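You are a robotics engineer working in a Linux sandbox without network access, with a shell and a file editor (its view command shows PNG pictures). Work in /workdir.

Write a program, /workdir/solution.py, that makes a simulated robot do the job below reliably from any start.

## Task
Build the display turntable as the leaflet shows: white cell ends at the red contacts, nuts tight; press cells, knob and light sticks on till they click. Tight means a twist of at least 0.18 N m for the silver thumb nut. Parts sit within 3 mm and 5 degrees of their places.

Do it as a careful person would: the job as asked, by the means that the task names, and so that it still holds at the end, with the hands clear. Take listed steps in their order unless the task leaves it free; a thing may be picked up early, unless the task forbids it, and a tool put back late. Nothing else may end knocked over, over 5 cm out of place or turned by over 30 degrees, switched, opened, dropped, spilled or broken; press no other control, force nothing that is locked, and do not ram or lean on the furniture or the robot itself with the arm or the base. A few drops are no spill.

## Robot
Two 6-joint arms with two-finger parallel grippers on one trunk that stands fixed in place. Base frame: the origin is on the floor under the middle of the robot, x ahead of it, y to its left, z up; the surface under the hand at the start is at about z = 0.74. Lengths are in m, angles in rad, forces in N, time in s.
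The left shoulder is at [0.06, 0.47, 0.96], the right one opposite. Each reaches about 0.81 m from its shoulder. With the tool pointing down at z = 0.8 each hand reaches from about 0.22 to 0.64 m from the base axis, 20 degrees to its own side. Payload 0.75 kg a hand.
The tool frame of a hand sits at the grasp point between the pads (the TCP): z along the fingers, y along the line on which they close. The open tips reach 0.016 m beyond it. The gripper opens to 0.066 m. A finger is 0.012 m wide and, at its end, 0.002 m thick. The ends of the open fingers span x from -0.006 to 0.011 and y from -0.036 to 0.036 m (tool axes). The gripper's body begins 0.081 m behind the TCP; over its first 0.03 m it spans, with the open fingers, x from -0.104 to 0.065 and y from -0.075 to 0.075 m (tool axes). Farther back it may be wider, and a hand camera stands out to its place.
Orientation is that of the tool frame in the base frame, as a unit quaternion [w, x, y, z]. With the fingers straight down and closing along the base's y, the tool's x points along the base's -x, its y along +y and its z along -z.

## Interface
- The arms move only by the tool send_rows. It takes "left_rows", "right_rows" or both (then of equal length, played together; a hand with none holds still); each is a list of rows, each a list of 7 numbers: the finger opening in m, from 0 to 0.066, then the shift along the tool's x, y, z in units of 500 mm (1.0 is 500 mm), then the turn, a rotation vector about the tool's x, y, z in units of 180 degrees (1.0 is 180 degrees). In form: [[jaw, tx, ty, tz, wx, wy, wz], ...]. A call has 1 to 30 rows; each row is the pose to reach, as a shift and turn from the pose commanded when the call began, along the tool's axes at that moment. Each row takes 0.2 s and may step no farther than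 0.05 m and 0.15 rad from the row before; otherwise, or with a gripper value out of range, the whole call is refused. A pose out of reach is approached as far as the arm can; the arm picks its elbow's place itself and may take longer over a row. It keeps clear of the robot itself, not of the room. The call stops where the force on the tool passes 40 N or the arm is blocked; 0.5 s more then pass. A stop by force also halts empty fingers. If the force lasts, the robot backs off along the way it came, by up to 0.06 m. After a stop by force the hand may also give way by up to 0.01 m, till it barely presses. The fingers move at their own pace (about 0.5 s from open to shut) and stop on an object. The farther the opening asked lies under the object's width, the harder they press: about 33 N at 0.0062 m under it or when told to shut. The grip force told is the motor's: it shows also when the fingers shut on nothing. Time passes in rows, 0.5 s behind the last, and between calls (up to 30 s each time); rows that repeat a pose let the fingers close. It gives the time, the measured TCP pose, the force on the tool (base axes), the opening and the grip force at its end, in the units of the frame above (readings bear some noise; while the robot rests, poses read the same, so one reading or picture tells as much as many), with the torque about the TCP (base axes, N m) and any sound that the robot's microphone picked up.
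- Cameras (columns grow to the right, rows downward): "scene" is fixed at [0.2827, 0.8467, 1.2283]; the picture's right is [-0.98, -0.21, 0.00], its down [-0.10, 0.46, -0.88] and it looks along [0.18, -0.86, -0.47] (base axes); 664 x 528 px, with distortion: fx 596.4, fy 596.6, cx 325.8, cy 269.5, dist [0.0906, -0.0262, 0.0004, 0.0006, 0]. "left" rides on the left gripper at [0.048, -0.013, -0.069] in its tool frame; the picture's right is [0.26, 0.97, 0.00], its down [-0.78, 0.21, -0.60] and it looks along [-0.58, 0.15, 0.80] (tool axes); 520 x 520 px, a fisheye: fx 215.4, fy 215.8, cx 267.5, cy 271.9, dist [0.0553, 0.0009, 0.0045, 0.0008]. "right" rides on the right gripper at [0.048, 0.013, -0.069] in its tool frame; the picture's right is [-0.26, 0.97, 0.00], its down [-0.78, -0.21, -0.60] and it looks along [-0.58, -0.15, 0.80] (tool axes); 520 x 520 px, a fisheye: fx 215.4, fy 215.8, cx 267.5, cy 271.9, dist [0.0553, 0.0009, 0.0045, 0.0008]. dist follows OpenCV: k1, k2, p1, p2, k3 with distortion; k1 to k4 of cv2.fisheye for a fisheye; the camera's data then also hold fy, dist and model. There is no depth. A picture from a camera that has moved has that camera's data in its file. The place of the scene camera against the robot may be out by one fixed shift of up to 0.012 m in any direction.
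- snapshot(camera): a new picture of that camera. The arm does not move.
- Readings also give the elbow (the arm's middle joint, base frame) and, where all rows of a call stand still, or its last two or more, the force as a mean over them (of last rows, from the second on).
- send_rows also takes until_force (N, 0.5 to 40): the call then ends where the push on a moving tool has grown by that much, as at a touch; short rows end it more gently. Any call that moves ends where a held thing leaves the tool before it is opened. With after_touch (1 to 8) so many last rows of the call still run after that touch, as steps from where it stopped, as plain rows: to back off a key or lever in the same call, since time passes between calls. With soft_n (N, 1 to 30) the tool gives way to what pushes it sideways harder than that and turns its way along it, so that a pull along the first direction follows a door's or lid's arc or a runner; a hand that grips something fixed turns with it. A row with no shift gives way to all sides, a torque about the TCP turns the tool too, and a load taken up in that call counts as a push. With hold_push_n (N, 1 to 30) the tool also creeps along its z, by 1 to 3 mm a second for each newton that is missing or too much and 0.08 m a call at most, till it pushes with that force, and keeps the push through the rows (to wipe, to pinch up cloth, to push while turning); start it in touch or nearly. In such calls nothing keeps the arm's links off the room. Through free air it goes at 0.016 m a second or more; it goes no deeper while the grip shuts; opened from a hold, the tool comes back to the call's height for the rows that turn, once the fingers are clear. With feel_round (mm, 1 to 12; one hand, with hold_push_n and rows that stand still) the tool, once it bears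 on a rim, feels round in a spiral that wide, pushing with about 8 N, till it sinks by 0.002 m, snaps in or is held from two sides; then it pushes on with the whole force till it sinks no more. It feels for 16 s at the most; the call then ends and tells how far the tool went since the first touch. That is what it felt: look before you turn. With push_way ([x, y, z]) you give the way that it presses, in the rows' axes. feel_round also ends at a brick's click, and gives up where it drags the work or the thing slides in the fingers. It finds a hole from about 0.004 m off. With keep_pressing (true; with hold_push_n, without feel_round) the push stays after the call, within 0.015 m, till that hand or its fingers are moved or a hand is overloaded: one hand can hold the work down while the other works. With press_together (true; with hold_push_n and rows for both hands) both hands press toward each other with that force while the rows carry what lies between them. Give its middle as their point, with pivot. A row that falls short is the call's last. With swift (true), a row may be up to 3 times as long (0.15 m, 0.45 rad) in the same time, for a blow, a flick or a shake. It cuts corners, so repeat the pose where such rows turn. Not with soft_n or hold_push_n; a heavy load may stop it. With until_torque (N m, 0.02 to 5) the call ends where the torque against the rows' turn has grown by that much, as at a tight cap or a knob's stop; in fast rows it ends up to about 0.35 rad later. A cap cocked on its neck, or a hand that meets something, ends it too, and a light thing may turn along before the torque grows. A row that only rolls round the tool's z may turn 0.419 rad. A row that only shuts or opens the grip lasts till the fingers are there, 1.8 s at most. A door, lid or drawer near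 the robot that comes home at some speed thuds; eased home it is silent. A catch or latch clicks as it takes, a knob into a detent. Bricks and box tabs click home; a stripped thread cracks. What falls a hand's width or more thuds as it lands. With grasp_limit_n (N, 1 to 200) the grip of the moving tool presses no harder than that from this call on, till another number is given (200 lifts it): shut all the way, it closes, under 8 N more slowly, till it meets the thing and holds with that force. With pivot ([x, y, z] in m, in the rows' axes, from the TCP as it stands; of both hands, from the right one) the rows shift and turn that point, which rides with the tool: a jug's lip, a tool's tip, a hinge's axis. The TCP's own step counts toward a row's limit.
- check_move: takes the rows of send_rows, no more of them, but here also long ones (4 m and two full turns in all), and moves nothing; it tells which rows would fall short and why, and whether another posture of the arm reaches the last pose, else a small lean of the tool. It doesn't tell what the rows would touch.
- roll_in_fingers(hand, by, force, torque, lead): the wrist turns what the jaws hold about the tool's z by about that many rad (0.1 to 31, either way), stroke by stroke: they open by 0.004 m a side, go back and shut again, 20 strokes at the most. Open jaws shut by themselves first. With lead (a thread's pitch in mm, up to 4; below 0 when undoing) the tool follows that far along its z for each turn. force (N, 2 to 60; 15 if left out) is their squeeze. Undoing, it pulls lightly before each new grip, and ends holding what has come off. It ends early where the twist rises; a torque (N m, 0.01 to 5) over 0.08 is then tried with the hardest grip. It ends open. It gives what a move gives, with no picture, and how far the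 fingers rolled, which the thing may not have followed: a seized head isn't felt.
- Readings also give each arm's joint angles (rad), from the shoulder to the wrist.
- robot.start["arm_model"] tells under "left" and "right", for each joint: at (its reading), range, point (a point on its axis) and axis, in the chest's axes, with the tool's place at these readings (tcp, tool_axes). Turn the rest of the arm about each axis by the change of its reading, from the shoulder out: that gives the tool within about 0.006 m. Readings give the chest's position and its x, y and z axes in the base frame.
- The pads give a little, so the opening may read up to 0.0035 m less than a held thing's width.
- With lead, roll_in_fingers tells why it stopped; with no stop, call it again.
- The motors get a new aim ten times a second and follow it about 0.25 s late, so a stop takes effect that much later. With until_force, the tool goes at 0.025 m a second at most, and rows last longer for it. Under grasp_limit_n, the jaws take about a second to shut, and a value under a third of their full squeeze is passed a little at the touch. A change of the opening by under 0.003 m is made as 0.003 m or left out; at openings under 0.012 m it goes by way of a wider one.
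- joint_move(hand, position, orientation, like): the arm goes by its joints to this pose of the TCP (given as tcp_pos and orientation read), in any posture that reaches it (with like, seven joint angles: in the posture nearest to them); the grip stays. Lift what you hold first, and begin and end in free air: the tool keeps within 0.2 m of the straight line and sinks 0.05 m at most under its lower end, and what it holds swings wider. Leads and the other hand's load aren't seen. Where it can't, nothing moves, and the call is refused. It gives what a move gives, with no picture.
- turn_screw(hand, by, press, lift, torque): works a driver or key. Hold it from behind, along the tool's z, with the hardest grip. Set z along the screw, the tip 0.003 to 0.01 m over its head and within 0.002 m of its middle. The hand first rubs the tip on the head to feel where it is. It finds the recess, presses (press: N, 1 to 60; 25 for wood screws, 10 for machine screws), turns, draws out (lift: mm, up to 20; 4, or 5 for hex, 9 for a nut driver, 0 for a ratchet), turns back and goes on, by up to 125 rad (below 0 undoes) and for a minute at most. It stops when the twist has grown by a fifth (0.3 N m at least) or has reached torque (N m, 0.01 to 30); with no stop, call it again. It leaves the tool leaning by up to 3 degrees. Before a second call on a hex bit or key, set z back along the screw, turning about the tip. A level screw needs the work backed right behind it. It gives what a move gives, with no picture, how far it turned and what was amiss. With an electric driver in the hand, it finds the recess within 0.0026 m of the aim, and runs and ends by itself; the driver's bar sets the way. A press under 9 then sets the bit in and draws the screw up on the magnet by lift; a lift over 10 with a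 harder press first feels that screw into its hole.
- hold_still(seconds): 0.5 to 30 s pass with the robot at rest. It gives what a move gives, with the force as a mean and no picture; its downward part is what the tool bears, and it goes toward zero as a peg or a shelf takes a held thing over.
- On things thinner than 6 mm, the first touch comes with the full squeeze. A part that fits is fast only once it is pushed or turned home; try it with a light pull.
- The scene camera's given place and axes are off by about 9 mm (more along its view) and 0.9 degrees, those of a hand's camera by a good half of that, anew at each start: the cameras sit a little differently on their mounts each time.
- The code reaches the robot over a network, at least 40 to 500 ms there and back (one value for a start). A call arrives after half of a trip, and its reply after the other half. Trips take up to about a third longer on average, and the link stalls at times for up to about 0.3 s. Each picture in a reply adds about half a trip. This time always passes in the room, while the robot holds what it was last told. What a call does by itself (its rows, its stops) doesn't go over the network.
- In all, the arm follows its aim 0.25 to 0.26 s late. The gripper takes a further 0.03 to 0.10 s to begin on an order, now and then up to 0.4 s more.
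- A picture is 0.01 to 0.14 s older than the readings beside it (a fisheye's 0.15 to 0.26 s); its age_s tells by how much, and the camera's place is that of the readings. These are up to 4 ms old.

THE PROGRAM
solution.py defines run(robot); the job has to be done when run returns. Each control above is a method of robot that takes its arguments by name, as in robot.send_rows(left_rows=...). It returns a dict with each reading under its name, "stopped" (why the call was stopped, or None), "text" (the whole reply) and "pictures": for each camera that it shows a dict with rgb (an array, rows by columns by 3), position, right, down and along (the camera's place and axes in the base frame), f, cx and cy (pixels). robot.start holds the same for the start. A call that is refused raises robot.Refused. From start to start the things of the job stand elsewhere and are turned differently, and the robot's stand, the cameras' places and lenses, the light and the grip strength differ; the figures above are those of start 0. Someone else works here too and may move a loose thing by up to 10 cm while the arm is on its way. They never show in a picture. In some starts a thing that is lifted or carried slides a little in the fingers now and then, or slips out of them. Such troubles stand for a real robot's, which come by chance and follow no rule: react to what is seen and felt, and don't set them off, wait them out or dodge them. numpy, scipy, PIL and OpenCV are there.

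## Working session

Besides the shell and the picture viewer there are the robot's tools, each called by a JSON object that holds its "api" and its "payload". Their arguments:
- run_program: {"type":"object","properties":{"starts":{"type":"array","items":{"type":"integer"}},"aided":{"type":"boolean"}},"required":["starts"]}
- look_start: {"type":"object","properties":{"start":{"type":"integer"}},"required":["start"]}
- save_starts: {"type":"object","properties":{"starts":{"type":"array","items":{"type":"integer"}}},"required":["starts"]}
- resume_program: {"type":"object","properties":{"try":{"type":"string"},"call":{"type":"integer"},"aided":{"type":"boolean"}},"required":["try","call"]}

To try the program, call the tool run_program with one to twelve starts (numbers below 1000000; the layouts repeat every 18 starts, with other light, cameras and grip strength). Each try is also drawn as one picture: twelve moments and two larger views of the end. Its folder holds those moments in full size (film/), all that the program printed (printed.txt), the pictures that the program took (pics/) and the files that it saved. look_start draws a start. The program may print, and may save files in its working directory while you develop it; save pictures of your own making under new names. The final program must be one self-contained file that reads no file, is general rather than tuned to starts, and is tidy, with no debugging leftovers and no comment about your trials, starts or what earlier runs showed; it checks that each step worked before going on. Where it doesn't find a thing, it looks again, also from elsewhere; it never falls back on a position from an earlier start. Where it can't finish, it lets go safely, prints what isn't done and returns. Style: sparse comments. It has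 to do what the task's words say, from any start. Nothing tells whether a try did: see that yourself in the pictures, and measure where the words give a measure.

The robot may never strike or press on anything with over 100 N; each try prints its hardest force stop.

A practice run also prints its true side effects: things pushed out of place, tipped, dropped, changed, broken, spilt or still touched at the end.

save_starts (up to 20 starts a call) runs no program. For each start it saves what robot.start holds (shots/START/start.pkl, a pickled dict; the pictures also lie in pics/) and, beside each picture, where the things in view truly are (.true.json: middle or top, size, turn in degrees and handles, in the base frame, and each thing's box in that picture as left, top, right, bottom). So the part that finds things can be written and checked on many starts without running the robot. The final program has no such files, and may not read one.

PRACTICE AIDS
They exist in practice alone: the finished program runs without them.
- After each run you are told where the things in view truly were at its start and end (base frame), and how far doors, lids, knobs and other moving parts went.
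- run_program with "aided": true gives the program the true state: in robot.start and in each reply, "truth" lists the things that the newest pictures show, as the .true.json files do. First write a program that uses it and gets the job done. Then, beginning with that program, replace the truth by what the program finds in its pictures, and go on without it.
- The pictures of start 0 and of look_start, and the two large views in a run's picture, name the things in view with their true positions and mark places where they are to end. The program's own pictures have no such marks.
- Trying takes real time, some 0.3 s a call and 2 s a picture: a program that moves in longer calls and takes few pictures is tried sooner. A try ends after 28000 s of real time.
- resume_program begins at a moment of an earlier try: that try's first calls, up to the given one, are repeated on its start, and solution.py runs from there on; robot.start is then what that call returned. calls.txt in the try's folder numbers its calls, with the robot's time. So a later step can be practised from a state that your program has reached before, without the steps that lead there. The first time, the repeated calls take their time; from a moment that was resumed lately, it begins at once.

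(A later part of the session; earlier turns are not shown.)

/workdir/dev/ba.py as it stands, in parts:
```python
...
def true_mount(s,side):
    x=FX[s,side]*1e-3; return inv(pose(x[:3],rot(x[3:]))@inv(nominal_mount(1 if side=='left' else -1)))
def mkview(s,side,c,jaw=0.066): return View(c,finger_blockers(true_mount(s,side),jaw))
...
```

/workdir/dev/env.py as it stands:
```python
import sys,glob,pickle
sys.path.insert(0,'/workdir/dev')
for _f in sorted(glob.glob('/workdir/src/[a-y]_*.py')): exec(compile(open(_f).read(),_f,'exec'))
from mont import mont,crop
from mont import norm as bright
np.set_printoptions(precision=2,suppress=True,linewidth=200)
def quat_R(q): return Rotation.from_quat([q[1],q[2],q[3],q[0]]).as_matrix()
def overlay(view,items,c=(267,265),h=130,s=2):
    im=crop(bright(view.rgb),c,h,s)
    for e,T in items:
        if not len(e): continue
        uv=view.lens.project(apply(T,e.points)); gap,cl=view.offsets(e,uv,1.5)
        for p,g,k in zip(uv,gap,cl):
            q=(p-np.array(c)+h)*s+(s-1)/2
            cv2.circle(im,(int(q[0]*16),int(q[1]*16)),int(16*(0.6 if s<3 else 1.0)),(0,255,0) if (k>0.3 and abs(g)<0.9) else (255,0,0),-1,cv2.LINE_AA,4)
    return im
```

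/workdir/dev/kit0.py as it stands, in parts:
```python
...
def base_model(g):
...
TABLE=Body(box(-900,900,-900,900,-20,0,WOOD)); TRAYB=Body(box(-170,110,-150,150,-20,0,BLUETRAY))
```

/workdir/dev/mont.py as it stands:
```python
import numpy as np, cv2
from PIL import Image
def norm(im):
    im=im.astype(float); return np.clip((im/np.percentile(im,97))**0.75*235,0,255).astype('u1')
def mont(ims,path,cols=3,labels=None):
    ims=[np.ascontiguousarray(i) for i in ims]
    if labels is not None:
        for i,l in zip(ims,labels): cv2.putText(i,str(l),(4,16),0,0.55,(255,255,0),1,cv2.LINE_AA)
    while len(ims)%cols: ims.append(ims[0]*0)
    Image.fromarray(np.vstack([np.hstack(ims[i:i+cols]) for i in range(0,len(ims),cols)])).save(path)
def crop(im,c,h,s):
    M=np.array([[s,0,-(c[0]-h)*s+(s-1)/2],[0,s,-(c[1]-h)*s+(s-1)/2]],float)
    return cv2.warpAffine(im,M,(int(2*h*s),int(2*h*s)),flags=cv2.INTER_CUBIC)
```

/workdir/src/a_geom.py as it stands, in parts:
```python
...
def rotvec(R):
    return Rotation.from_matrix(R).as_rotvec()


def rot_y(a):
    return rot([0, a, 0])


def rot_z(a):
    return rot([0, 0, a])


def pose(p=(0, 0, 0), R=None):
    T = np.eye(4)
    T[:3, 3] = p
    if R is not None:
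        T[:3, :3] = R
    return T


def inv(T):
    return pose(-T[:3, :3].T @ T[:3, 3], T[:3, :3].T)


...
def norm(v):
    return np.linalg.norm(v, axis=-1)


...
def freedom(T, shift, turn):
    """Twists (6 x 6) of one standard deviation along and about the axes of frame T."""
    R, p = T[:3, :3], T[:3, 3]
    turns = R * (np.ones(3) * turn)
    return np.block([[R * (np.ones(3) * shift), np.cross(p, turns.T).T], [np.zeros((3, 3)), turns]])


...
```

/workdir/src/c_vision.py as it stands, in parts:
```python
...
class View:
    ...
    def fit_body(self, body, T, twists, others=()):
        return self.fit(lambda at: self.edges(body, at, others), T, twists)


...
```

View /workdir/dev/m1.png

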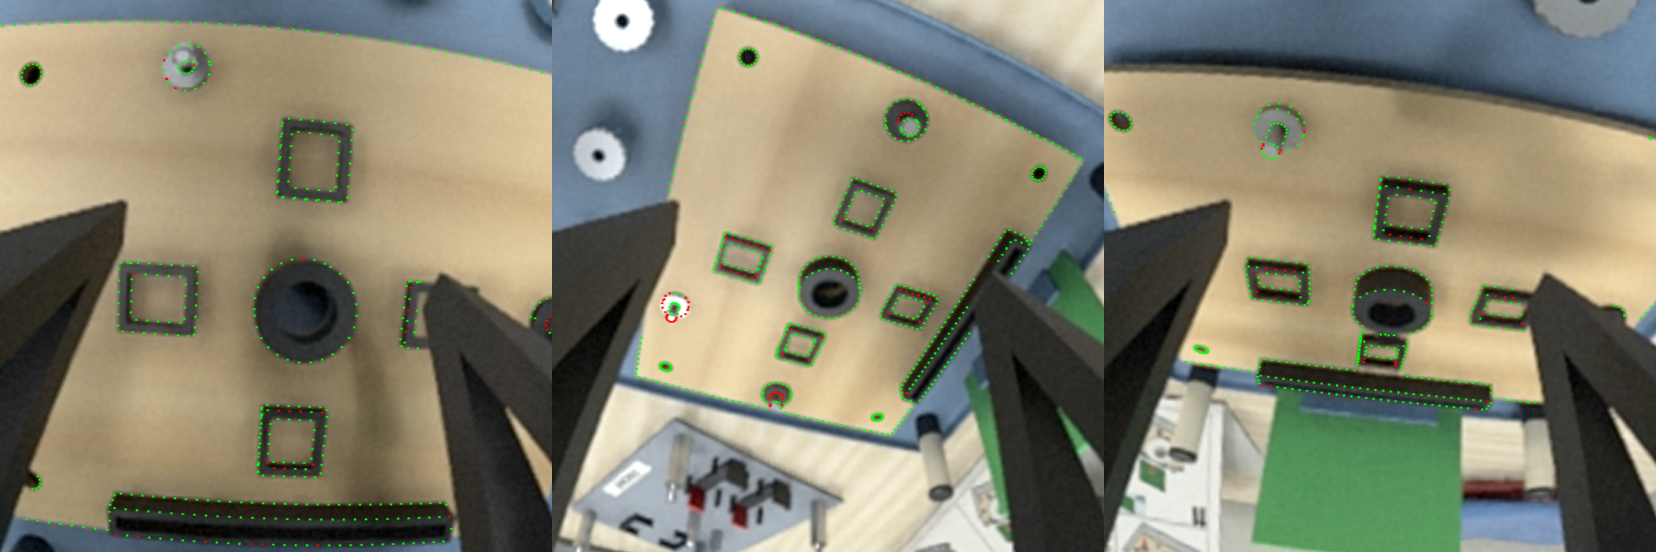

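```bash
cd /workdir
cat > src/e_kin.py <<'E'


# ---------------------------------------------------------------- arm kinematics

UPPER_ARM = np.array([0.0595, 0.0, 0.3])
FOREARM, HAND = 0.3, 0.2
JOINT_LOW = np.array([-3.0, -1.75, 0.3, -3.0, -1.8, -3.0])
JOINT_HIGH = np.array([3.0, 1.2, 3.05, 3.0, 2.15, 3.0])
TOOL_DOWN = np.diag([-1.0, 1.0, -1.0])


def shoulder(sign):
    return np.array([0.06, 0.47 * sign, 0.96])


def forward(sign, q):
    """Tool pose and Jacobian (shift, then turn) for six joint angles."""
    R, p, axes, points = np.eye(3), shoulder(sign), [], []
    spin, bend = -sign * UP, np.array([0.0, 1.0, 0.0])
    links = ((spin, 0 * UP), (bend, UPPER_ARM), (bend, FOREARM * UP), (spin, 0 * UP), (bend, HAND * UP), (spin, 0 * UP))
    for angle, (axis, link) in zip(q, links):
        axes.append(R @ axis)
        points.append(p)
        R = R @ rot(axis * angle)
        p = p + R @ link
    return pose(p, R), np.vstack([np.cross(axes, p - np.array(points)).T, np.array(axes).T])


def inverse(sign, T):
    """Joint angles for a tool pose, or None where it is out of reach."""
    w = T[:3, 3] - HAND * T[:3, 2] - shoulder(sign)
    upper = norm(UPPER_ARM)
    cosine = (w @ w - upper ** 2 - FOREARM ** 2) / (2 * upper * FOREARM)
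    if abs(cosine) > 1:
        return None
    bend, crank, heading = np.arccos(cosine), np.arctan2(UPPER_ARM[0], UPPER_ARM[2]), np.arctan2(w[1], w[0])
    lift = np.arctan2(norm(w[:2]), w[2]) - np.arctan2(FOREARM * np.sin(bend), upper + FOREARM * cosine)
    M = (rot_z(heading) @ rot_y(lift + bend)).T @ T[:3, :3]
    return np.array([-sign * heading, lift - crank, bend + crank, -sign * np.arctan2(M[1, 2], M[0, 2]),
                     np.arccos(np.clip(M[2, 2], -1, 1)), -sign * np.arctan2(M[2, 1], -M[2, 0])])
E
cat > dev/ident.py <<'E'
from env import *
for s in (3,7,2):
    log,mv=pickle.load(open(f'/workdir/runs/006_start{s}/log.pkl','rb'))
    for side,sg in (('left',1),('right',-1)):
        M=[m for m in mv if m['side']==side and m['tag'] not in('jaw',)]
        A=[];b=[];E=[]
        for m in M:
            qc=inverse(sg,pose(m['cp'],m['cR'])); q=inverse(sg,pose(m['p'],m['R']))
            T,J=forward(sg,q); W=np.linalg.inv(J.T)[:3]; e=qc-q; E.append(e)
            A.append(np.hstack([W*e,np.eye(3)])); b.append(m['F'])
        A=np.vstack(A); b=np.concatenate(b); x=np.linalg.lstsq(A,b,rcond=None)[0]; E=np.array(E)*1e3
        print(s,side,'q',q,'K',x[:6].round(0),'rms',np.std(A@x-b).round(2),'\n   lo',np.percentile(E,4,axis=0),'hi',np.percentile(E,96,axis=0),' q-reading diff',(q-M[-1]['q'][[0,1,3,4,5,6]])*1e3)
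E
cd dev; python3 ident.py
```

```text
3 left q [ 0.86  0.71  1.25 -0.01  1.2  -0.  ] K [ -36.  -83.  -98. -206.  157.  -12.] rms 1.27 
   lo [ -4.62 -28.69  -0.78   8.59 -12.99 -12.15] hi [ 8.22  0.52 16.65 13.17 -1.66  3.74]  q-reading diff [ 0.75  0.2  -2.33  0.83  2.3  -0.04]
3 right q [ 1.02  0.87  0.98 -0.    0.94  0.01] K [-53. -89. -79.  59. 147.  -5.] rms 1.51 
   lo [ -5.78 -29.99   0.03   0.65 -16.28 -13.59] hi [ 5.59  2.81 21.72  8.53  0.61  2.89]  q-reading diff [ 0.22 -0.69  1.06  0.32 -0.77  1.89]
7 left q [ 0.86  0.77  1.13 -0.01  1.24 -0.01] K [ -36. -100.  -73. -733.  121.   -7.] rms 1.31 
   lo [ -2.9  -28.82  -2.28   4.9  -12.61  -6.73] hi [ 8.24  1.2  18.37  9.56 -2.17  7.98]  q-reading diff [-0.34 -0.43  0.37 -1.07 -1.12  1.8 ]
7 right q [ 1.    0.87  0.98 -0.    0.95  0.  ] K [-49. -79. -99. 209. 227. -24.] rms 1.97 
   lo [ -6.08 -24.06  -5.46  -1.5   -8.35  -8.46] hi [ 4.11  7.67 10.65  6.1   0.61  7.82]  q-reading diff [-1.7  -2.87  2.64  0.26 -2.7   0.82]
2 left q [ 0.87  0.86  0.96 -0.    1.33 -0.  ] K [ -44.  -81.  -75. 3795.  173.    1.] rms 1.73 
   lo [ -4.92 -30.5    0.15  -0.37 -13.54  -5.57] hi [ 4.45  1.83 22.61  2.86  0.39  7.36]  q-reading diff [-0.06 -0.36  0.22  0.74 -1.67 -0.85]
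2 right q [0.94 0.87 0.98 0.01 0.95 0.  ] K [-22. -84. -99.   0. 201.  -7.] rms 1.73 
   lo [ -4.85 -27.67  -5.84  -7.8  -14.63 -11.05] hi [ 5.72  3.95 16.05 -0.53 -2.98  7.04]  q-reading diff [ 1.19 -0.05 -0.77  0.16  1.09  1.55]
```

```bash
cd /workdir; cat > dev/arm0.py <<'E'

import pickle
def quat_R(q): return Rotation.from_quat([q[1],q[2],q[3],q[0]]).as_matrix()
class Arm0:
    def __init__(s,robot,side):
        s.robot,s.side,s.sign=robot,side,1 if side=='left' else -1
        s.read(robot.start); s.cmd=s.T.copy(); s.qc=s.q.copy(); s.jaw=0.066
    def read(s,o):
        k=s.side; s.o=o; s.T=pose(o[k+'_tcp_pos'],quat_R(o[k+'_orientation'])); s.q=inverse(s.sign,s.T)
        s.F=np.array(o[k+'_wrist_force']); s.M=np.array(o[k+'_wrist_torque']); s.w=o[k+'_grip_width']; s.g=o[k+'_grasp_force']
    def send(s,qs,jaw=None,**kw):
        if jaw is not None: s.jaw=jaw
        for i in range(0,len(qs),30):
            Ts=[forward(s.sign,q)[0] for q in qs[i:i+30]]; rows=[]
            for T in Ts:
                D=inv(s.cmd)@T; rows.append([float(x) for x in (s.jaw,*(D[:3,3]/0.5),*(rotvec(D[:3,:3])/np.pi))])
            o=s.robot.send_rows(**{s.side+'_rows':rows},**kw); s.read(o); s.cmd=Ts[-1]; s.qc=np.array(qs[i:i+30][-1])
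            if o['stopped'] or 'out of reach' in o['text']: print('STOP',o['stopped'],[l for l in o['text'].split('\n') if not l.startswith(('left_','right_','chest'))]); break
        return o
    def ramp(s,a,b,step=0.04,turn=0.12):
        d=forward(s.sign,(a+b)/2)[1]@(b-a); n=int(np.ceil(max(norm(d[:3])/step,norm(d[3:])/turn,np.abs(b-a).max()/turn,1e-3)))
        return [a+(b-a)*(i+1)/n for i in range(n)]
    def go(s,q,hold=1,**kw): return s.send(s.ramp(s.qc,q)+[q]*hold,**kw)
    def at(s,p,tilt=0,spin=0):
        d=np.array(p)-shoulder(s.sign); return pose(p,rot_z(np.arctan2(d[1],d[0]))@rot_y(-tilt)@TOOL_DOWN@rot_z(spin))
    def state(s,**kw): return dict(side=s.side,qc=s.qc.copy(),q=s.q.copy(),T=s.T.copy(),F=s.F,M=s.M,w=s.w,g=s.g,t=s.o['t'],**kw)
E
cat src/a_geom.py src/e_kin.py dev/arm0.py > solution.py; cat >> solution.py <<'E'
def run(robot):
    L=Arm0(robot,'left'); R=Arm0(robot,'right'); mv=[]; log=[]
    tr={t['name']:t for t in robot.start['truth']}; B=np.array(tr['turntable base']['centre'])
    def snap(A,name):
        o=robot.snapshot(camera=A.side); log.append(A.state(name=name,pic=o['pictures'][A.side],truth=o['truth']))
    for A in (L,R): A.go(inverse(A.sign,A.at([0.3,0.4*A.sign,0.98])))
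    for A in (L,R):
        for r,z,tilt in [(0.3,0.9,0),(0.4,0.9,0),(0.5,0.9,0),(0.56,0.87,0),(0.5,0.87,0.4),(0.58,0.87,0.4),(0.65,0.87,0.4),(0.45,1.0,0)]:
            q=inverse(A.sign,A.at(shoulder(A.sign)*[1,1,0]+[r*np.cos(0.8),-A.sign*r*np.sin(0.8),z],tilt))
            for s in (1,-1):
                d=s*np.array([1,-1,1,1,-1,1])*np.array([.025,.045,.035,.03,.03,.03]); d[2]*=1
                A.go(q+d,hold=2); A.send([q+d*k for k in (0.75,0.5,0.25,0,0)]); mv.append(A.state(tag='band',d=-d))
        # dither test above the base
        d=B[:2]-shoulder(A.sign)[:2]; D=norm(d); tilt=0 if A.sign>0 else 0.35
        p0=np.array([*(shoulder(A.sign)[:2]+d/D*min(D,0.555+0.2*np.sin(tilt))),0.845]); q0=inverse(A.sign,A.at(p0,tilt))
        rng=np.random.default_rng(1); band=np.array([6.5,15,9,8,7,8])*1e-3
        for k in range(10):
            q=q0+rng.normal(size=6)*0.004
            A.go(q+rng.normal(size=6)*0.015)
            A.send([q+band*a*(-1)**i for i,a in enumerate(np.linspace(1.4,0.6,8)) for _ in range(2)]+[q]); mv.append(A.state(tag='dither'))
            snap(A,'dither')
        for j in (0.055,0.045,0.066):
            A.send([A.qc]*3,jaw=j); snap(A,'finger')
        A.go(inverse(A.sign,A.at([0.3,0.4*A.sign,0.98])))
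    # press on the table
    A=L; p=np.array([B[0]+0.0,tr['plywood deck']['centre'][1]+0.2,0.8]); p[0]=0.58
    A.go(inverse(1,A.at(p+[0,0,0.1])),jaw=0.0); 
    for z in [0.8,0.775,0.765,0.755,0.745,0.735,0.72,0.70,0.68,0.66]:
        p[2]=z; o=A.go(inverse(1,A.at(p)),hold=3); mv.append(A.state(tag='press')); print(z,A.T[:3,3],A.F,A.M)
        if z in (0.8,0.755,0.72,0.68): snap(A,'press')
        if o['stopped']: break
    p[2]=0.85; A.go(inverse(1,A.at(p)))
    pickle.dump((log,mv),open('log.pkl','wb'))
E
```

```text
(no output)
```

{"api": "run_program", "payload": {"starts": [3,2], "aided": true}}

```text
start 3: the program ran to its end; ended at 255 s after 152 calls; force stops 1, the hardest at 43 N; side effects: none; picture: runs/008_start3/film.png
truly, at the start (base frame, m): turntable base middle [0.398, 0.08, 0.77], turned -39.0 degrees; gear motor middle [0.417, -0.203, 0.757], turned 98.0 degrees; green gear middle [0.461, -0.117, 0.754], turned -89.0 degrees; blue gear middle [0.386, -0.118, 0.754], turned -89.0 degrees; orange gear middle [0.544, -0.115, 0.768], turned -89.0 degrees; plywood deck middle [0.452, 0.368, 0.763], turned -89.0 degrees; red wheel middle [0.285, 0.454, 0.751], turned -89.0 degrees; red wheel middle [0.287, 0.394, 0.751], turned -89.0 degrees; red wheel middle [0.288, 0.334, 0.751], turned -89.0 degrees; red wheel middle [0.289, 0.274, 0.751], turned -89.0 degrees; round platter middle [0.54, -0.242, 0.767], turned -101.0 degrees; green backdrop middle [0.57, 0.37, 0.794], turned -89.0 degrees; round cell middle [0.305, -0.152, 0.757], turned -89.0 degrees; round cell middle [0.307, -0.252, 0.757], turned -89.0 degrees; silver thumb nut middle [0.33, 0.455, 0.752], turned -89.0 degrees; silver thumb nut middle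 [0.332, 0.395, 0.752], turned -89.0 degrees
truly, at the end (base frame, m): turntable base middle [0.398, 0.08, 0.77], turned -39.0 degrees; gear motor middle [0.417, -0.203, 0.757], turned 98.0 degrees; green gear middle [0.461, -0.117, 0.754], turned -89.0 degrees; blue gear middle [0.386, -0.118, 0.754], turned -89.0 degrees; orange gear middle [0.544, -0.115, 0.768], turned -89.0 degrees; plywood deck middle [0.452, 0.368, 0.763], turned -89.0 degrees; red wheel middle [0.285, 0.454, 0.751], turned -89.0 degrees; red wheel middle [0.287, 0.394, 0.751], turned -89.0 degrees; red wheel middle [0.288, 0.334, 0.751], turned -89.0 degrees; red wheel middle [0.289, 0.274, 0.751], turned -89.0 degrees; round platter middle [0.54, -0.242, 0.767], turned -101.0 degrees; green backdrop middle [0.57, 0.37, 0.794], turned -89.0 degrees; round cell middle [0.305, -0.152, 0.757], turned -89.0 degrees; round cell middle [0.307, -0.252, 0.757], turned -89.0 degrees; silver thumb nut middle [0.33, 0.455, 0.752], turned -89.0 degrees; silver thumb nut middle [0.332, 0.395, 0.752], turned -89.0 degrees
0.8 [0.5829 0.5657 0.8031] [ 1.7 -0.6  2.2] [0.05 0.1  0.01]
0.775 [0.583  0.5658 0.7783] [ 0.4 -0.2  2.1] [0.   0.13 0.  ]
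0.765 [0.5831 0.5655 0.7676] [-0.8  0.9  2.9] [ 0.03  0.13 -0.01]
0.755 [0.5833 0.5655 0.7579] [-0.4  0.2  1.6] [ 0.02  0.08 -0.03]
0.745 [0.583  0.5658 0.755 ] [-6.9 -1.5 13.3] [-0.03  0.3   0.04]
0.735 [0.5832 0.5659 0.7546] [-13.3  -1.2  25.7] [-0.06  0.55  0.01]
STOP stopped in row 3 (left hand): the force on the tool passed its limit at 43 N (the readings are from after the stop); the commanded pose is now the measured one ['t: 253.4', "left joints allow a turn about the tool's z of: [2.967, -2.967]", 'stops so far: 1, the hardest at 43 N', 'stopped in row 3 (left hand): the force on the tool passed its limit at 43 N (the readings are from after the stop); the commanded pose is now the measured one']
0.72 [0.5829 0.5657 0.7552] [-1.9 -1.2  2.9] [-0.01  0.04 -0.05]

start 2: the program ran to its end; ended at 258 s after 152 calls; force stops 1, the hardest at 45 N; side effects: none; picture: runs/008_start2/film.png
truly, at the start (base frame, m): turntable base middle [0.426, 0.034, 0.77], turned 14.0 degrees; gear motor middle [0.397, -0.247, 0.757], turned -2.0 degrees; green gear middle [0.474, -0.172, 0.754], turned -92.0 degrees; blue gear middle [0.399, -0.17, 0.754], turned -92.0 degrees; orange gear middle [0.557, -0.175, 0.768], turned -92.0 degrees; plywood deck middle [0.457, 0.315, 0.763], turned -92.0 degrees; red wheel middle [0.295, 0.41, 0.751], turned -92.0 degrees; red wheel middle [0.293, 0.35, 0.751], turned -92.0 degrees; red wheel middle [0.291, 0.29, 0.751], turned -92.0 degrees; red wheel middle [0.289, 0.23, 0.751], turned -92.0 degrees; round platter middle [0.591, -0.35, 0.765], turned 13.0 degrees; green backdrop middle [0.575, 0.312, 0.794], turned -92.0 degrees; round cell middle [0.317, -0.2, 0.757], turned -92.0 degrees; round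 cell middle [0.314, -0.3, 0.757], turned -92.0 degrees; silver thumb nut middle [0.34, 0.409, 0.752], turned -92.0 degrees; silver thumb nut middle [0.338, 0.349, 0.752], turned -92.0 degrees
truly, at the end (base frame, m): turntable base middle [0.426, 0.034, 0.77], turned 14.0 degrees; gear motor middle [0.397, -0.247, 0.757], turned -2.0 degrees; green gear middle [0.474, -0.172, 0.754], turned -92.0 degrees; blue gear middle [0.399, -0.17, 0.754], turned -92.0 degrees; orange gear middle [0.557, -0.175, 0.768], turned -92.0 degrees; plywood deck middle [0.457, 0.315, 0.763], turned -92.0 degrees; red wheel middle [0.295, 0.41, 0.751], turned -92.0 degrees; red wheel middle [0.293, 0.35, 0.751], turned -92.0 degrees; red wheel middle [0.291, 0.29, 0.751], turned -92.0 degrees; red wheel middle [0.289, 0.23, 0.751], turned -92.0 degrees; round platter middle [0.591, -0.35, 0.765], turned 13.0 degrees; green backdrop middle [0.575, 0.312, 0.794], turned -92.0 degrees; round cell middle [0.317, -0.2, 0.757], turned -92.0 degrees; round cell middle [0.314, -0.3, 0.757], turned -92.0 degrees; silver thumb nut middle [0.34, 0.409, 0.752], turned -92.0 degrees; silver thumb nut middle [0.338, 0.349, 0.752], turned -92.0 degrees
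0.8 [0.5836 0.5117 0.8005] [1.5 0.3 1.9] [ 0.    0.06 -0.03]
0.775 [0.5826 0.5116 0.775 ] [1.1 0.7 2. ] [ 0.    0.08 -0.04]
0.765 [0.5825 0.5118 0.7659] [0.3 0.5 1.9] [ 0.04  0.05 -0.07]
0.755 [0.5827 0.5116 0.7561] [-0.3 -0.7  1.3] [ 0.    0.04 -0.04]
0.745 [0.583  0.5117 0.7555] [-4.  -0.1 14.7] [ 0.01  0.26 -0.06]
0.735 [0.5832 0.5118 0.755 ] [-12.7  -0.5  26.6] [-0.01  0.45  0.04]
STOP stopped in row 3 (left hand): the force on the tool passed its limit at 45 N (the readings are from after the stop); the commanded pose is now the measured one ['t: 255.5', "left joints allow a turn about the tool's z of: [2.967, -2.967]", 'stops so far: 1, the hardest at 45 N', 'stopped in row 3 (left hand): the force on the tool passed its limit at 45 N (the readings are from after the stop); the commanded pose is now the measured one']
0.72 [0.5836 0.5095 0.756 ] [-0.3 -0.7  1.3] [ 0.    0.08 -0.03]
```

```bash
cd /workdir; cat > dev/ident.py <<'E'
from ba import *
g=pickle.load(open('/workdir/dev/base_g.pkl','rb')); body=base_model(g)
for s in (3,2):
    log,mv=pickle.load(open(f'/workdir/runs/008_start{s}/log.pkl','rb'))
    P=[m for m in mv if m['tag']=='press']
    for m in P[3:6]:
        J=forward(1,m['q'])[1]; tau=J.T@np.r_[m['F'],m['M']]; print('press e',(m['qc']-m['q'])*1e3,'tau',tau)
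    for side,sg in (('left',1),('right',-1)):
        M=[m for m in mv if m['side']==side and m['tag']=='band']
        print(s,side)
        for a,b in zip(M[::2],M[1::2]):
            ea,eb=(a['qc']-a['q'])*1e3,(b['qc']-b['q'])*1e3
            J=forward(sg,a['q'])[1]; ta,tb=J.T@np.r_[a['F'],a['M']],J.T@np.r_[b['F'],b['M']]
            if s==3 or side=='left': print('  q',a['q'][[1,2,4]],'mid',((ea+eb)/2).round(1),'half',(np.sign(a['d'])*(ea-eb)/2).round(1),'tau',(np.sign(a['d'])*(ta-tb)/2).round(2))
        M=[m for m in log if m['side']==side and m['name']=='dither']
        E=np.array([m['qc']-m['q'] for m in M])*1e3; print(' dither mid',E.mean(0),'sd',E.std(0))
        D=np.array([m['T'][:3,3]-forward(sg,m['qc'])[0][:3,3] for m in M])*1e3; print(' tcp sd',D.std(0))
        out=[]; mt=true_mount(s,side); Tb=None
        for m in M:
            v=mkview(s,side,m['pic']); tr=[t for t in m['truth'] if t['name']=='turntable base'][0]
            W=pose([*tr['centre'][:2],0.74],rot_z(tr['yaw']*DEG)); T=inv(m['T']@mt)@W
            f=v.fit_body(body,T,freedom(np.eye(4),7*MM,2.5*DEG),[(TABLE,T)]); f=v.fit_body(body,f.T,freedom(np.eye(4),2*MM,1*DEG),[(TABLE,T)])
            tool=W@inv(f.T)@inv(mt); out.append(np.r_[(tool[:3,3]-m['T'][:3,3])*1e3,rotvec(tool[:3,:3]@m['T'][:3,:3].T)/DEG])
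        out=np.array(out); print(' true-read',out.mean(0),'sd',out.std(0))
E
cd dev; python3 ident.py
```

```text
press e [-2.64 -1.63 14.39 -9.56 -9.5  -4.05] tau [-0.11 -0.7  -0.22 -0.09  0.15 -0.03]
press e [ -1.23  13.06  11.84 -11.89 -21.83  -1.43] tau [ 0.08 -5.32 -0.72  0.05  1.7   0.04]
press e [ -1.8   33.17   7.8   -9.82 -35.72  -3.01] tau [ -0.66 -10.39  -1.54  -0.22   3.18   0.01]
3 left
  q [-0.04  2.19  1.  ] mid [ 1.9 -3.5  1.4  8.8 -1.  -4.9] half [6.1 5.9 7.  2.2 1.9 8.1] tau [-0.09  0.01 -1.64 -0.27  0.94 -0.15]
  q [0.25 1.79 1.1 ] mid [ 0.3 -6.2  0.9 10.1 -1.7 -2.3] half [ 4.7  8.8  5.6 -0.2 -0.1  3.8] tau [ 0.01  0.18 -1.66 -0.12  0.96 -0.13]
  q [0.56 1.28 1.3 ] mid [  0.1 -12.    4.4   8.8  -5.8   0.2] half [ 4.4 13.9  9.9  2.   4.4  2.5] tau [-0.73  0.38 -2.32 -0.38  1.65 -0.11]
  q [0.85 0.87 1.43] mid [  0.8 -21.9  18.7   8.4 -13.3   0.7] half [ 5.2 15.8 10.3  2.5  4.2  4.8] tau [-0.34  0.62 -2.67 -0.22  2.34 -0.11]
  q [0.38 1.76 0.6 ] mid [ 2.6 -7.6 -0.3  7.9 -2.5  0.2] half [ 3.7 12.6  9.3  2.7  3.4  0.1] tau [ 0.04  0.12 -1.92 -0.06  1.07 -0.06]
  q [0.63 1.33 0.79] mid [ -0.3 -13.9   6.2  15.5  -9.5  -3.9] half [ 6.2 12.6  5.7 -0.2  1.6  4.6] tau [-0.12 -0.26 -1.81 -0.13  1.32 -0.07]
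  q [0.93 0.77 1.05] mid [  1.  -24.6  21.2   7.9 -17.4  -1.4] half [ 4.3 18.3 12.   4.5  5.1  5.3] tau [ 0.05  0.68 -2.54 -0.09  2.25 -0.1 ]
  q [0.32 1.34 1.49] mid [-3.8 -8.1 -0.3 10.5 -0.3 -4.5] half [ 6.2 10.8  5.5  1.3 -0.6  9.6] tau [-0.18  0.37 -2.13 -0.19  1.46 -0.1 ]
 dither mid [  0.25 -13.16   8.44  10.84  -5.55  -2.46] sd [1.02 1.56 2.33 1.5  2.16 1.47]
 tcp sd [0.49 0.72 0.66]
 true-read [ 0.74 -2.91  0.05  1.62 -3.02 -2.02] sd [0.12 0.17 0.12 0.05 0.04 0.04]
3 right
  q [-0.05  2.19  0.99] mid [ 1.6  5.9 -4.9 -4.1  3.8 -1.4] half [5.8 9.5 8.5 1.9 2.9 4.8] tau [ 0.04  0.14 -1.61 -0.12  0.91 -0.1 ]
  q [0.24 1.8  1.1 ] mid [ 0.   1.3 -4.5 -2.3  0.8 -0. ] half [ 3.3 12.   8.9  3.9  1.7 -0.7] tau [-0.21  0.23 -1.99 -0.2   1.21 -0.06]
  q [0.56 1.29 1.29] mid [ 0.3 -3.1 -4.3 -3.   3.2 -1.5] half [ 4.6 14.2  8.9  2.8  1.3  3.9] tau [ 0.04  0.43 -2.25 -0.08  1.57 -0.06]
  q [0.83 0.89 1.42] mid [-0.3 -8.7  2.1 -2.6 -2.1 -1.9] half [ 4.6 16.1  9.   1.9  1.3  5.7] tau [ 0.21  0.42 -1.91 -0.01  1.7  -0.06]
  q [0.37 1.77 0.6 ] mid [  2.4   1.5  -7.5 -12.4   2.7   6.5] half [ 4.7 13.4 10.4  3.7  5.  -1.9] tau [-0.29 -0.37 -1.59 -0.09  1.02 -0.04]
  q [0.62 1.34 0.78] mid [-0.5 -4.5 -3.5 -3.4 -0.3 -4.1] half [ 4.1 14.5  9.   6.4  2.8  1.1] tau [-0.38 -0.4  -1.53 -0.18  1.18 -0.07]
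  q [0.91 0.79 1.03] mid [  0.4 -13.3   6.6  -2.7  -6.4  -0. ] half [ 4.7 19.3 16.1  4.4  9.2  3.4] tau [ 0.06  0.7  -2.39 -0.07  2.05 -0.08]
  q [0.31 1.35 1.48] mid [ 1.2  0.4 -6.5 -3.   4.1 -2.8] half [ 3.8 12.7  9.6  1.7  3.1  4.5] tau [-0.18  0.36 -1.93 -0.17  1.33 -0.07]
 dither mid [  0.53 -11.94   7.32   5.33  -5.33  -1.69] sd [0.74 2.08 3.97 2.15 3.5  3.14]
 tcp sd [0.89 0.86 1.74]
 true-read [ 3.82 -7.17  0.34 -0.14  2.68 -2.69] sd [0.11 0.14 0.18 0.05 0.07 0.05]
press e [ -1.5   -3.42  11.17 -16.54  -4.4    7.31] tau [ 0.39 -0.57 -0.17  0.09  0.11 -0.04]
press e [ -1.36  14.19  11.98 -16.54 -22.82   7.46] tau [-0.05 -6.64 -2.12 -0.07  1.05 -0.06]
press e [ -1.17  34.2    8.25 -16.67 -37.11   7.75] tau [ -0.31 -10.91  -1.91  -0.06   2.96   0.05]
2 left
  q [-0.05  2.19  0.99] mid [ 2.5  2.7 -5.  -1.9  6.2  2.5] half [4.7 8.  8.5 5.  3.4 4.2] tau [-0.01  0.14 -1.82 -0.12  1.05 -0.08]
  q [0.24 1.79 1.11] mid [-0.4 -2.   0.9  0.3 -3.4 -1.3] half [ 4.7 11.1  6.8  1.2 -1.8  2.3] tau [-0.05  0.1  -2.04 -0.1   1.28 -0.04]
  q [0.56 1.28 1.3 ] mid [ -1.8 -10.3   6.5   0.7  -7.3  -1.8] half [ 3.6 12.9  7.2  3.2 -0.1  3.7] tau [-0.04  0.77 -2.56 -0.09  1.67 -0.07]
  q [0.85 0.87 1.44] mid [  0.2 -16.3  14.4   0.9 -11.5   2.5] half [ 4.  10.6  0.   2.2 -5.4  4.9] tau [-0.21  1.08 -3.09 -0.14  2.55 -0.05]
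  q [0.38 1.75 0.61] mid [-1.4 -7.   3.3  4.9 -5.1 -3.5] half [ 2.3 12.3  8.9  8.1  2.2 -5.1] tau [ 0.13 -0.26 -1.88 -0.05  1.15 -0.08]
  q [0.63 1.33 0.79] mid [ -0.6 -10.7   4.5   0.7  -5.   -0.1] half [ 4.  12.4  6.4  1.2 -0.8  2. ] tau [-0.13  0.4  -2.36 -0.09  1.51 -0.04]
  q [0.92 0.79 1.04] mid [ -0.3 -17.5  13.9   3.2 -10.6  -2.7] half [ 3.1 19.8 15.3  2.4  5.8  2.4] tau [ 0.2   1.26 -3.2  -0.01  2.59 -0.04]
  q [0.31 1.35 1.48] mid [-2.5 -7.4  2.2  5.1 -3.4  0.4] half [ 3.6 14.7 12.8  3.2  5.9  5.6] tau [-0.03  0.4  -2.2  -0.08  1.47 -0.06]
 dither mid [  0.04 -16.1   12.22   3.7   -4.15   0.74] sd [1.44 3.81 4.78 1.02 3.32 2.82]
 tcp sd [0.92 0.69 1.35]
 true-read [1.98 4.64 1.48 0.11 1.66 2.8 ] sd [0.15 0.12 0.09 0.04 0.05 0.03]
2 right
 dither mid [ -0.96 -12.36   4.63  -1.33  -3.43  -2.82] sd [1.35 4.14 5.86 2.76 3.7  3.35]
 tcp sd [1.05 0.6  2.3 ]
 true-read [ 2.45 -5.82  0.72 -1.05  1.29 -0.2 ] sd [0.11 0.08 0.11 0.04 0.06 0.07]
```

```bash
cd /workdir; ls; wc -l src/* dev/*.py; cat src/a_geom.py src/b_models.py
```

```text
dev
pics
runs
shots
solution.py
src
start0
   79 src/a_geom.py
   78 src/b_models.py
  186 src/c_vision.py
   44 src/d_hand.py
   40 src/e_kin.py
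   26 dev/arm0.py
   30 dev/ba.py
   19 dev/ba_base.py
   22 dev/ba_deck.py
   19 dev/cam.py
   16 dev/env.py
   61 dev/finger_fit.py
   24 dev/ident.py
   23 dev/kin.py
   28 dev/kit0.py
   40 dev/lib0.py
   13 dev/mont.py
   10 dev/truths.py
  758 total
import cv2
import numpy as np
from scipy.spatial import ConvexHull
from scipy.spatial.transform import Rotation

MM = 1e-3
DEG = np.pi / 180
UP = np.array([0.0, 0.0, 1.0])


class Trouble(Exception):
    """A step that cannot be finished."""


# ---------------------------------------------------------------- geometry

def rot(v):
    return Rotation.from_rotvec(np.array(v, float)).as_matrix()


def rotvec(R):
    return Rotation.from_matrix(R).as_rotvec()


def rot_y(a):
    return rot([0, a, 0])


def rot_z(a):
    return rot([0, 0, a])


def pose(p=(0, 0, 0), R=None):
    T = np.eye(4)
    T[:3, 3] = p
    if R is not None:
        T[:3, :3] = R
    return T


def inv(T):
    return pose(-T[:3, :3].T @ T[:3, 3], T[:3, :3].T)


def apply(T, P):
    return np.asarray(P) @ T[:3, :3].T + T[:3, 3]


def norm(v):
    return np.linalg.norm(v, axis=-1)


def unit(v):
    return v / (norm(v)[..., None] + 1e-12)


def wrap(a, period=2 * np.pi):
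    return (a + period / 2) % period - period / 2


def yaw_of(T):
    return np.arctan2(T[1, 0], T[0, 0])


def lean_of(T):
    return np.arccos(np.clip(T[2, 2], -1, 1))


def freedom(T, shift, turn):
    """Twists (6 x 6) of one standard deviation along and about the axes of frame T."""
    R, p = T[:3, :3], T[:3, 3]
    turns = R * (np.ones(3) * turn)
    return np.block([[R * (np.ones(3) * shift), np.cross(p, turns.T).T], [np.zeros((3, 3)), turns]])


def twisted(twist, T):
    """Frame T moved by a small twist, turning about its own origin."""
    p = T[:3, 3]
    return pose(p + twist[:3] + np.cross(twist[3:], p), rot(twist[3:]) @ T[:3, :3])


# ---------------------------------------------------------------- the kit (mm)

FLOOR = np.array([0.3, 0.28, 0.26])


def box(x0, x1, y0, y1, z0, z1, colour):
    return [min(x0, x1), min(y0, y1), z0, max(x0, x1), max(y0, y1), z1, 0, *colour]


def rod(x, y, r, z0, z1, colour):
    return [x - r, y - r, z0, x + r, y + r, z1, 1, *colour]


class Body:
    """Boxes and upright cylinders."""

    def __init__(self, *pieces, shade=0.55, step=3.0):
        a = np.array(pieces, float)
        self.lo, self.hi, self.round, self.colour = a[:, :3] * MM, a[:, 3:6] * MM, a[:, 6] > 0, a[:, 7:]
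        self.shade, self.step, self.marks = shade, step * MM, None

    def cast(self, origin, rays):
        """Distance and colour of what each ray hits."""
        rays = np.where(np.abs(rays) < 1e-9, 1e-9, rays).astype(np.float32)
        lo, hi = (self.lo - origin).astype(np.float32), (self.hi - origin).astype(np.float32)
        near, far = [], []
        for k in range(3):
            a, b = lo[:, k] / rays[:, [k]], hi[:, k] / rays[:, [k]]
            near.append(np.minimum(a, b))
            far.append(np.maximum(a, b))
        enter, leave = np.maximum(near[0], near[1]), np.minimum(far[0], far[1])
        middle, radius = (lo + hi)[self.round, :2] / 2, (hi - lo)[self.round, 0] / 2
        flat = (rays[:, :2] ** 2).sum(1, keepdims=True)
        t = rays[:, :2] @ middle.T / flat
        half = t * t - ((middle ** 2).sum(1) - radius ** 2) / flat
        half = np.where(half > 0, np.sqrt(np.abs(half)), -1)
        enter[:, self.round], leave[:, self.round] = t - half, t + half
        first = np.maximum(enter, near[2])
        first[(first > np.minimum(leave, far[2])) | (first < 0)] = 9
        hit = np.arange(len(rays)), first.argmin(1)
        return first[hit], self.colour[hit[1]] * np.where(near[2][hit] > enter[hit], 1, self.shade)[:, None]

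    def ticks(self, length):
        n = int(np.clip(length / self.step, 1, 12 + length / self.step / 2))
        return (np.arange(n) + 0.5) / n

    def fixed_marks(self):
        marks = []
        for i, size in enumerate(self.hi - self.lo):
            levels = (0, 1) if size[2] > 0.5 * MM else (1,)
            if self.round[i]:
                for a in self.ticks(max(np.pi * size[0], 14 * self.step)) * 2 * np.pi:
                    c, s = np.cos(a), np.sin(a)
                    marks += [[i, 0.5 + c / 2, 0.5 + s / 2, z, -s, c, 0] for z in levels]
                continue
            for t in self.ticks(size[0]):
                marks += [[i, t, y, z, 1, 0, 0] for y in (0, 1) for z in levels]
            for t in self.ticks(size[1]):
                marks += [[i, x, t, z, 0, 1, 0] for x in (0, 1) for z in levels]
            for t in self.ticks(size[2]) if size[2] > 4 * MM else ():
                marks += [[i, x, y, t, 0, 0, 1] for x in (0, 1) for y in (0, 1)]
        return marks

    def outline(self, eye):
        """Points and tangents of all edges, and of the cylinders' silhouettes as seen from eye."""
        if self.marks is None:
            self.marks = np.array(self.fixed_marks())
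        size, marks = self.hi - self.lo, [self.marks]
        for i in np.flatnonzero(self.round & (size[:, 2] > 2 * MM)):
            to_eye = (eye - self.lo[i] - size[i] / 2)[:2]
            spread = np.arccos(min(size[i, 0] / 2 / norm(to_eye), 1))
            for a in np.arctan2(to_eye[1], to_eye[0]) + np.array([-spread, spread]):
                marks.append([[i, 0.5 + np.cos(a) / 2, 0.5 + np.sin(a) / 2, t, 0, 0, 1] for t in self.ticks(size[i, 2])])
        marks = np.vstack(marks)
        i = marks[:, 0].astype(int)
        return self.lo[i] + size[i] * marks[:, 1:4], marks[:, 4:], marks
```

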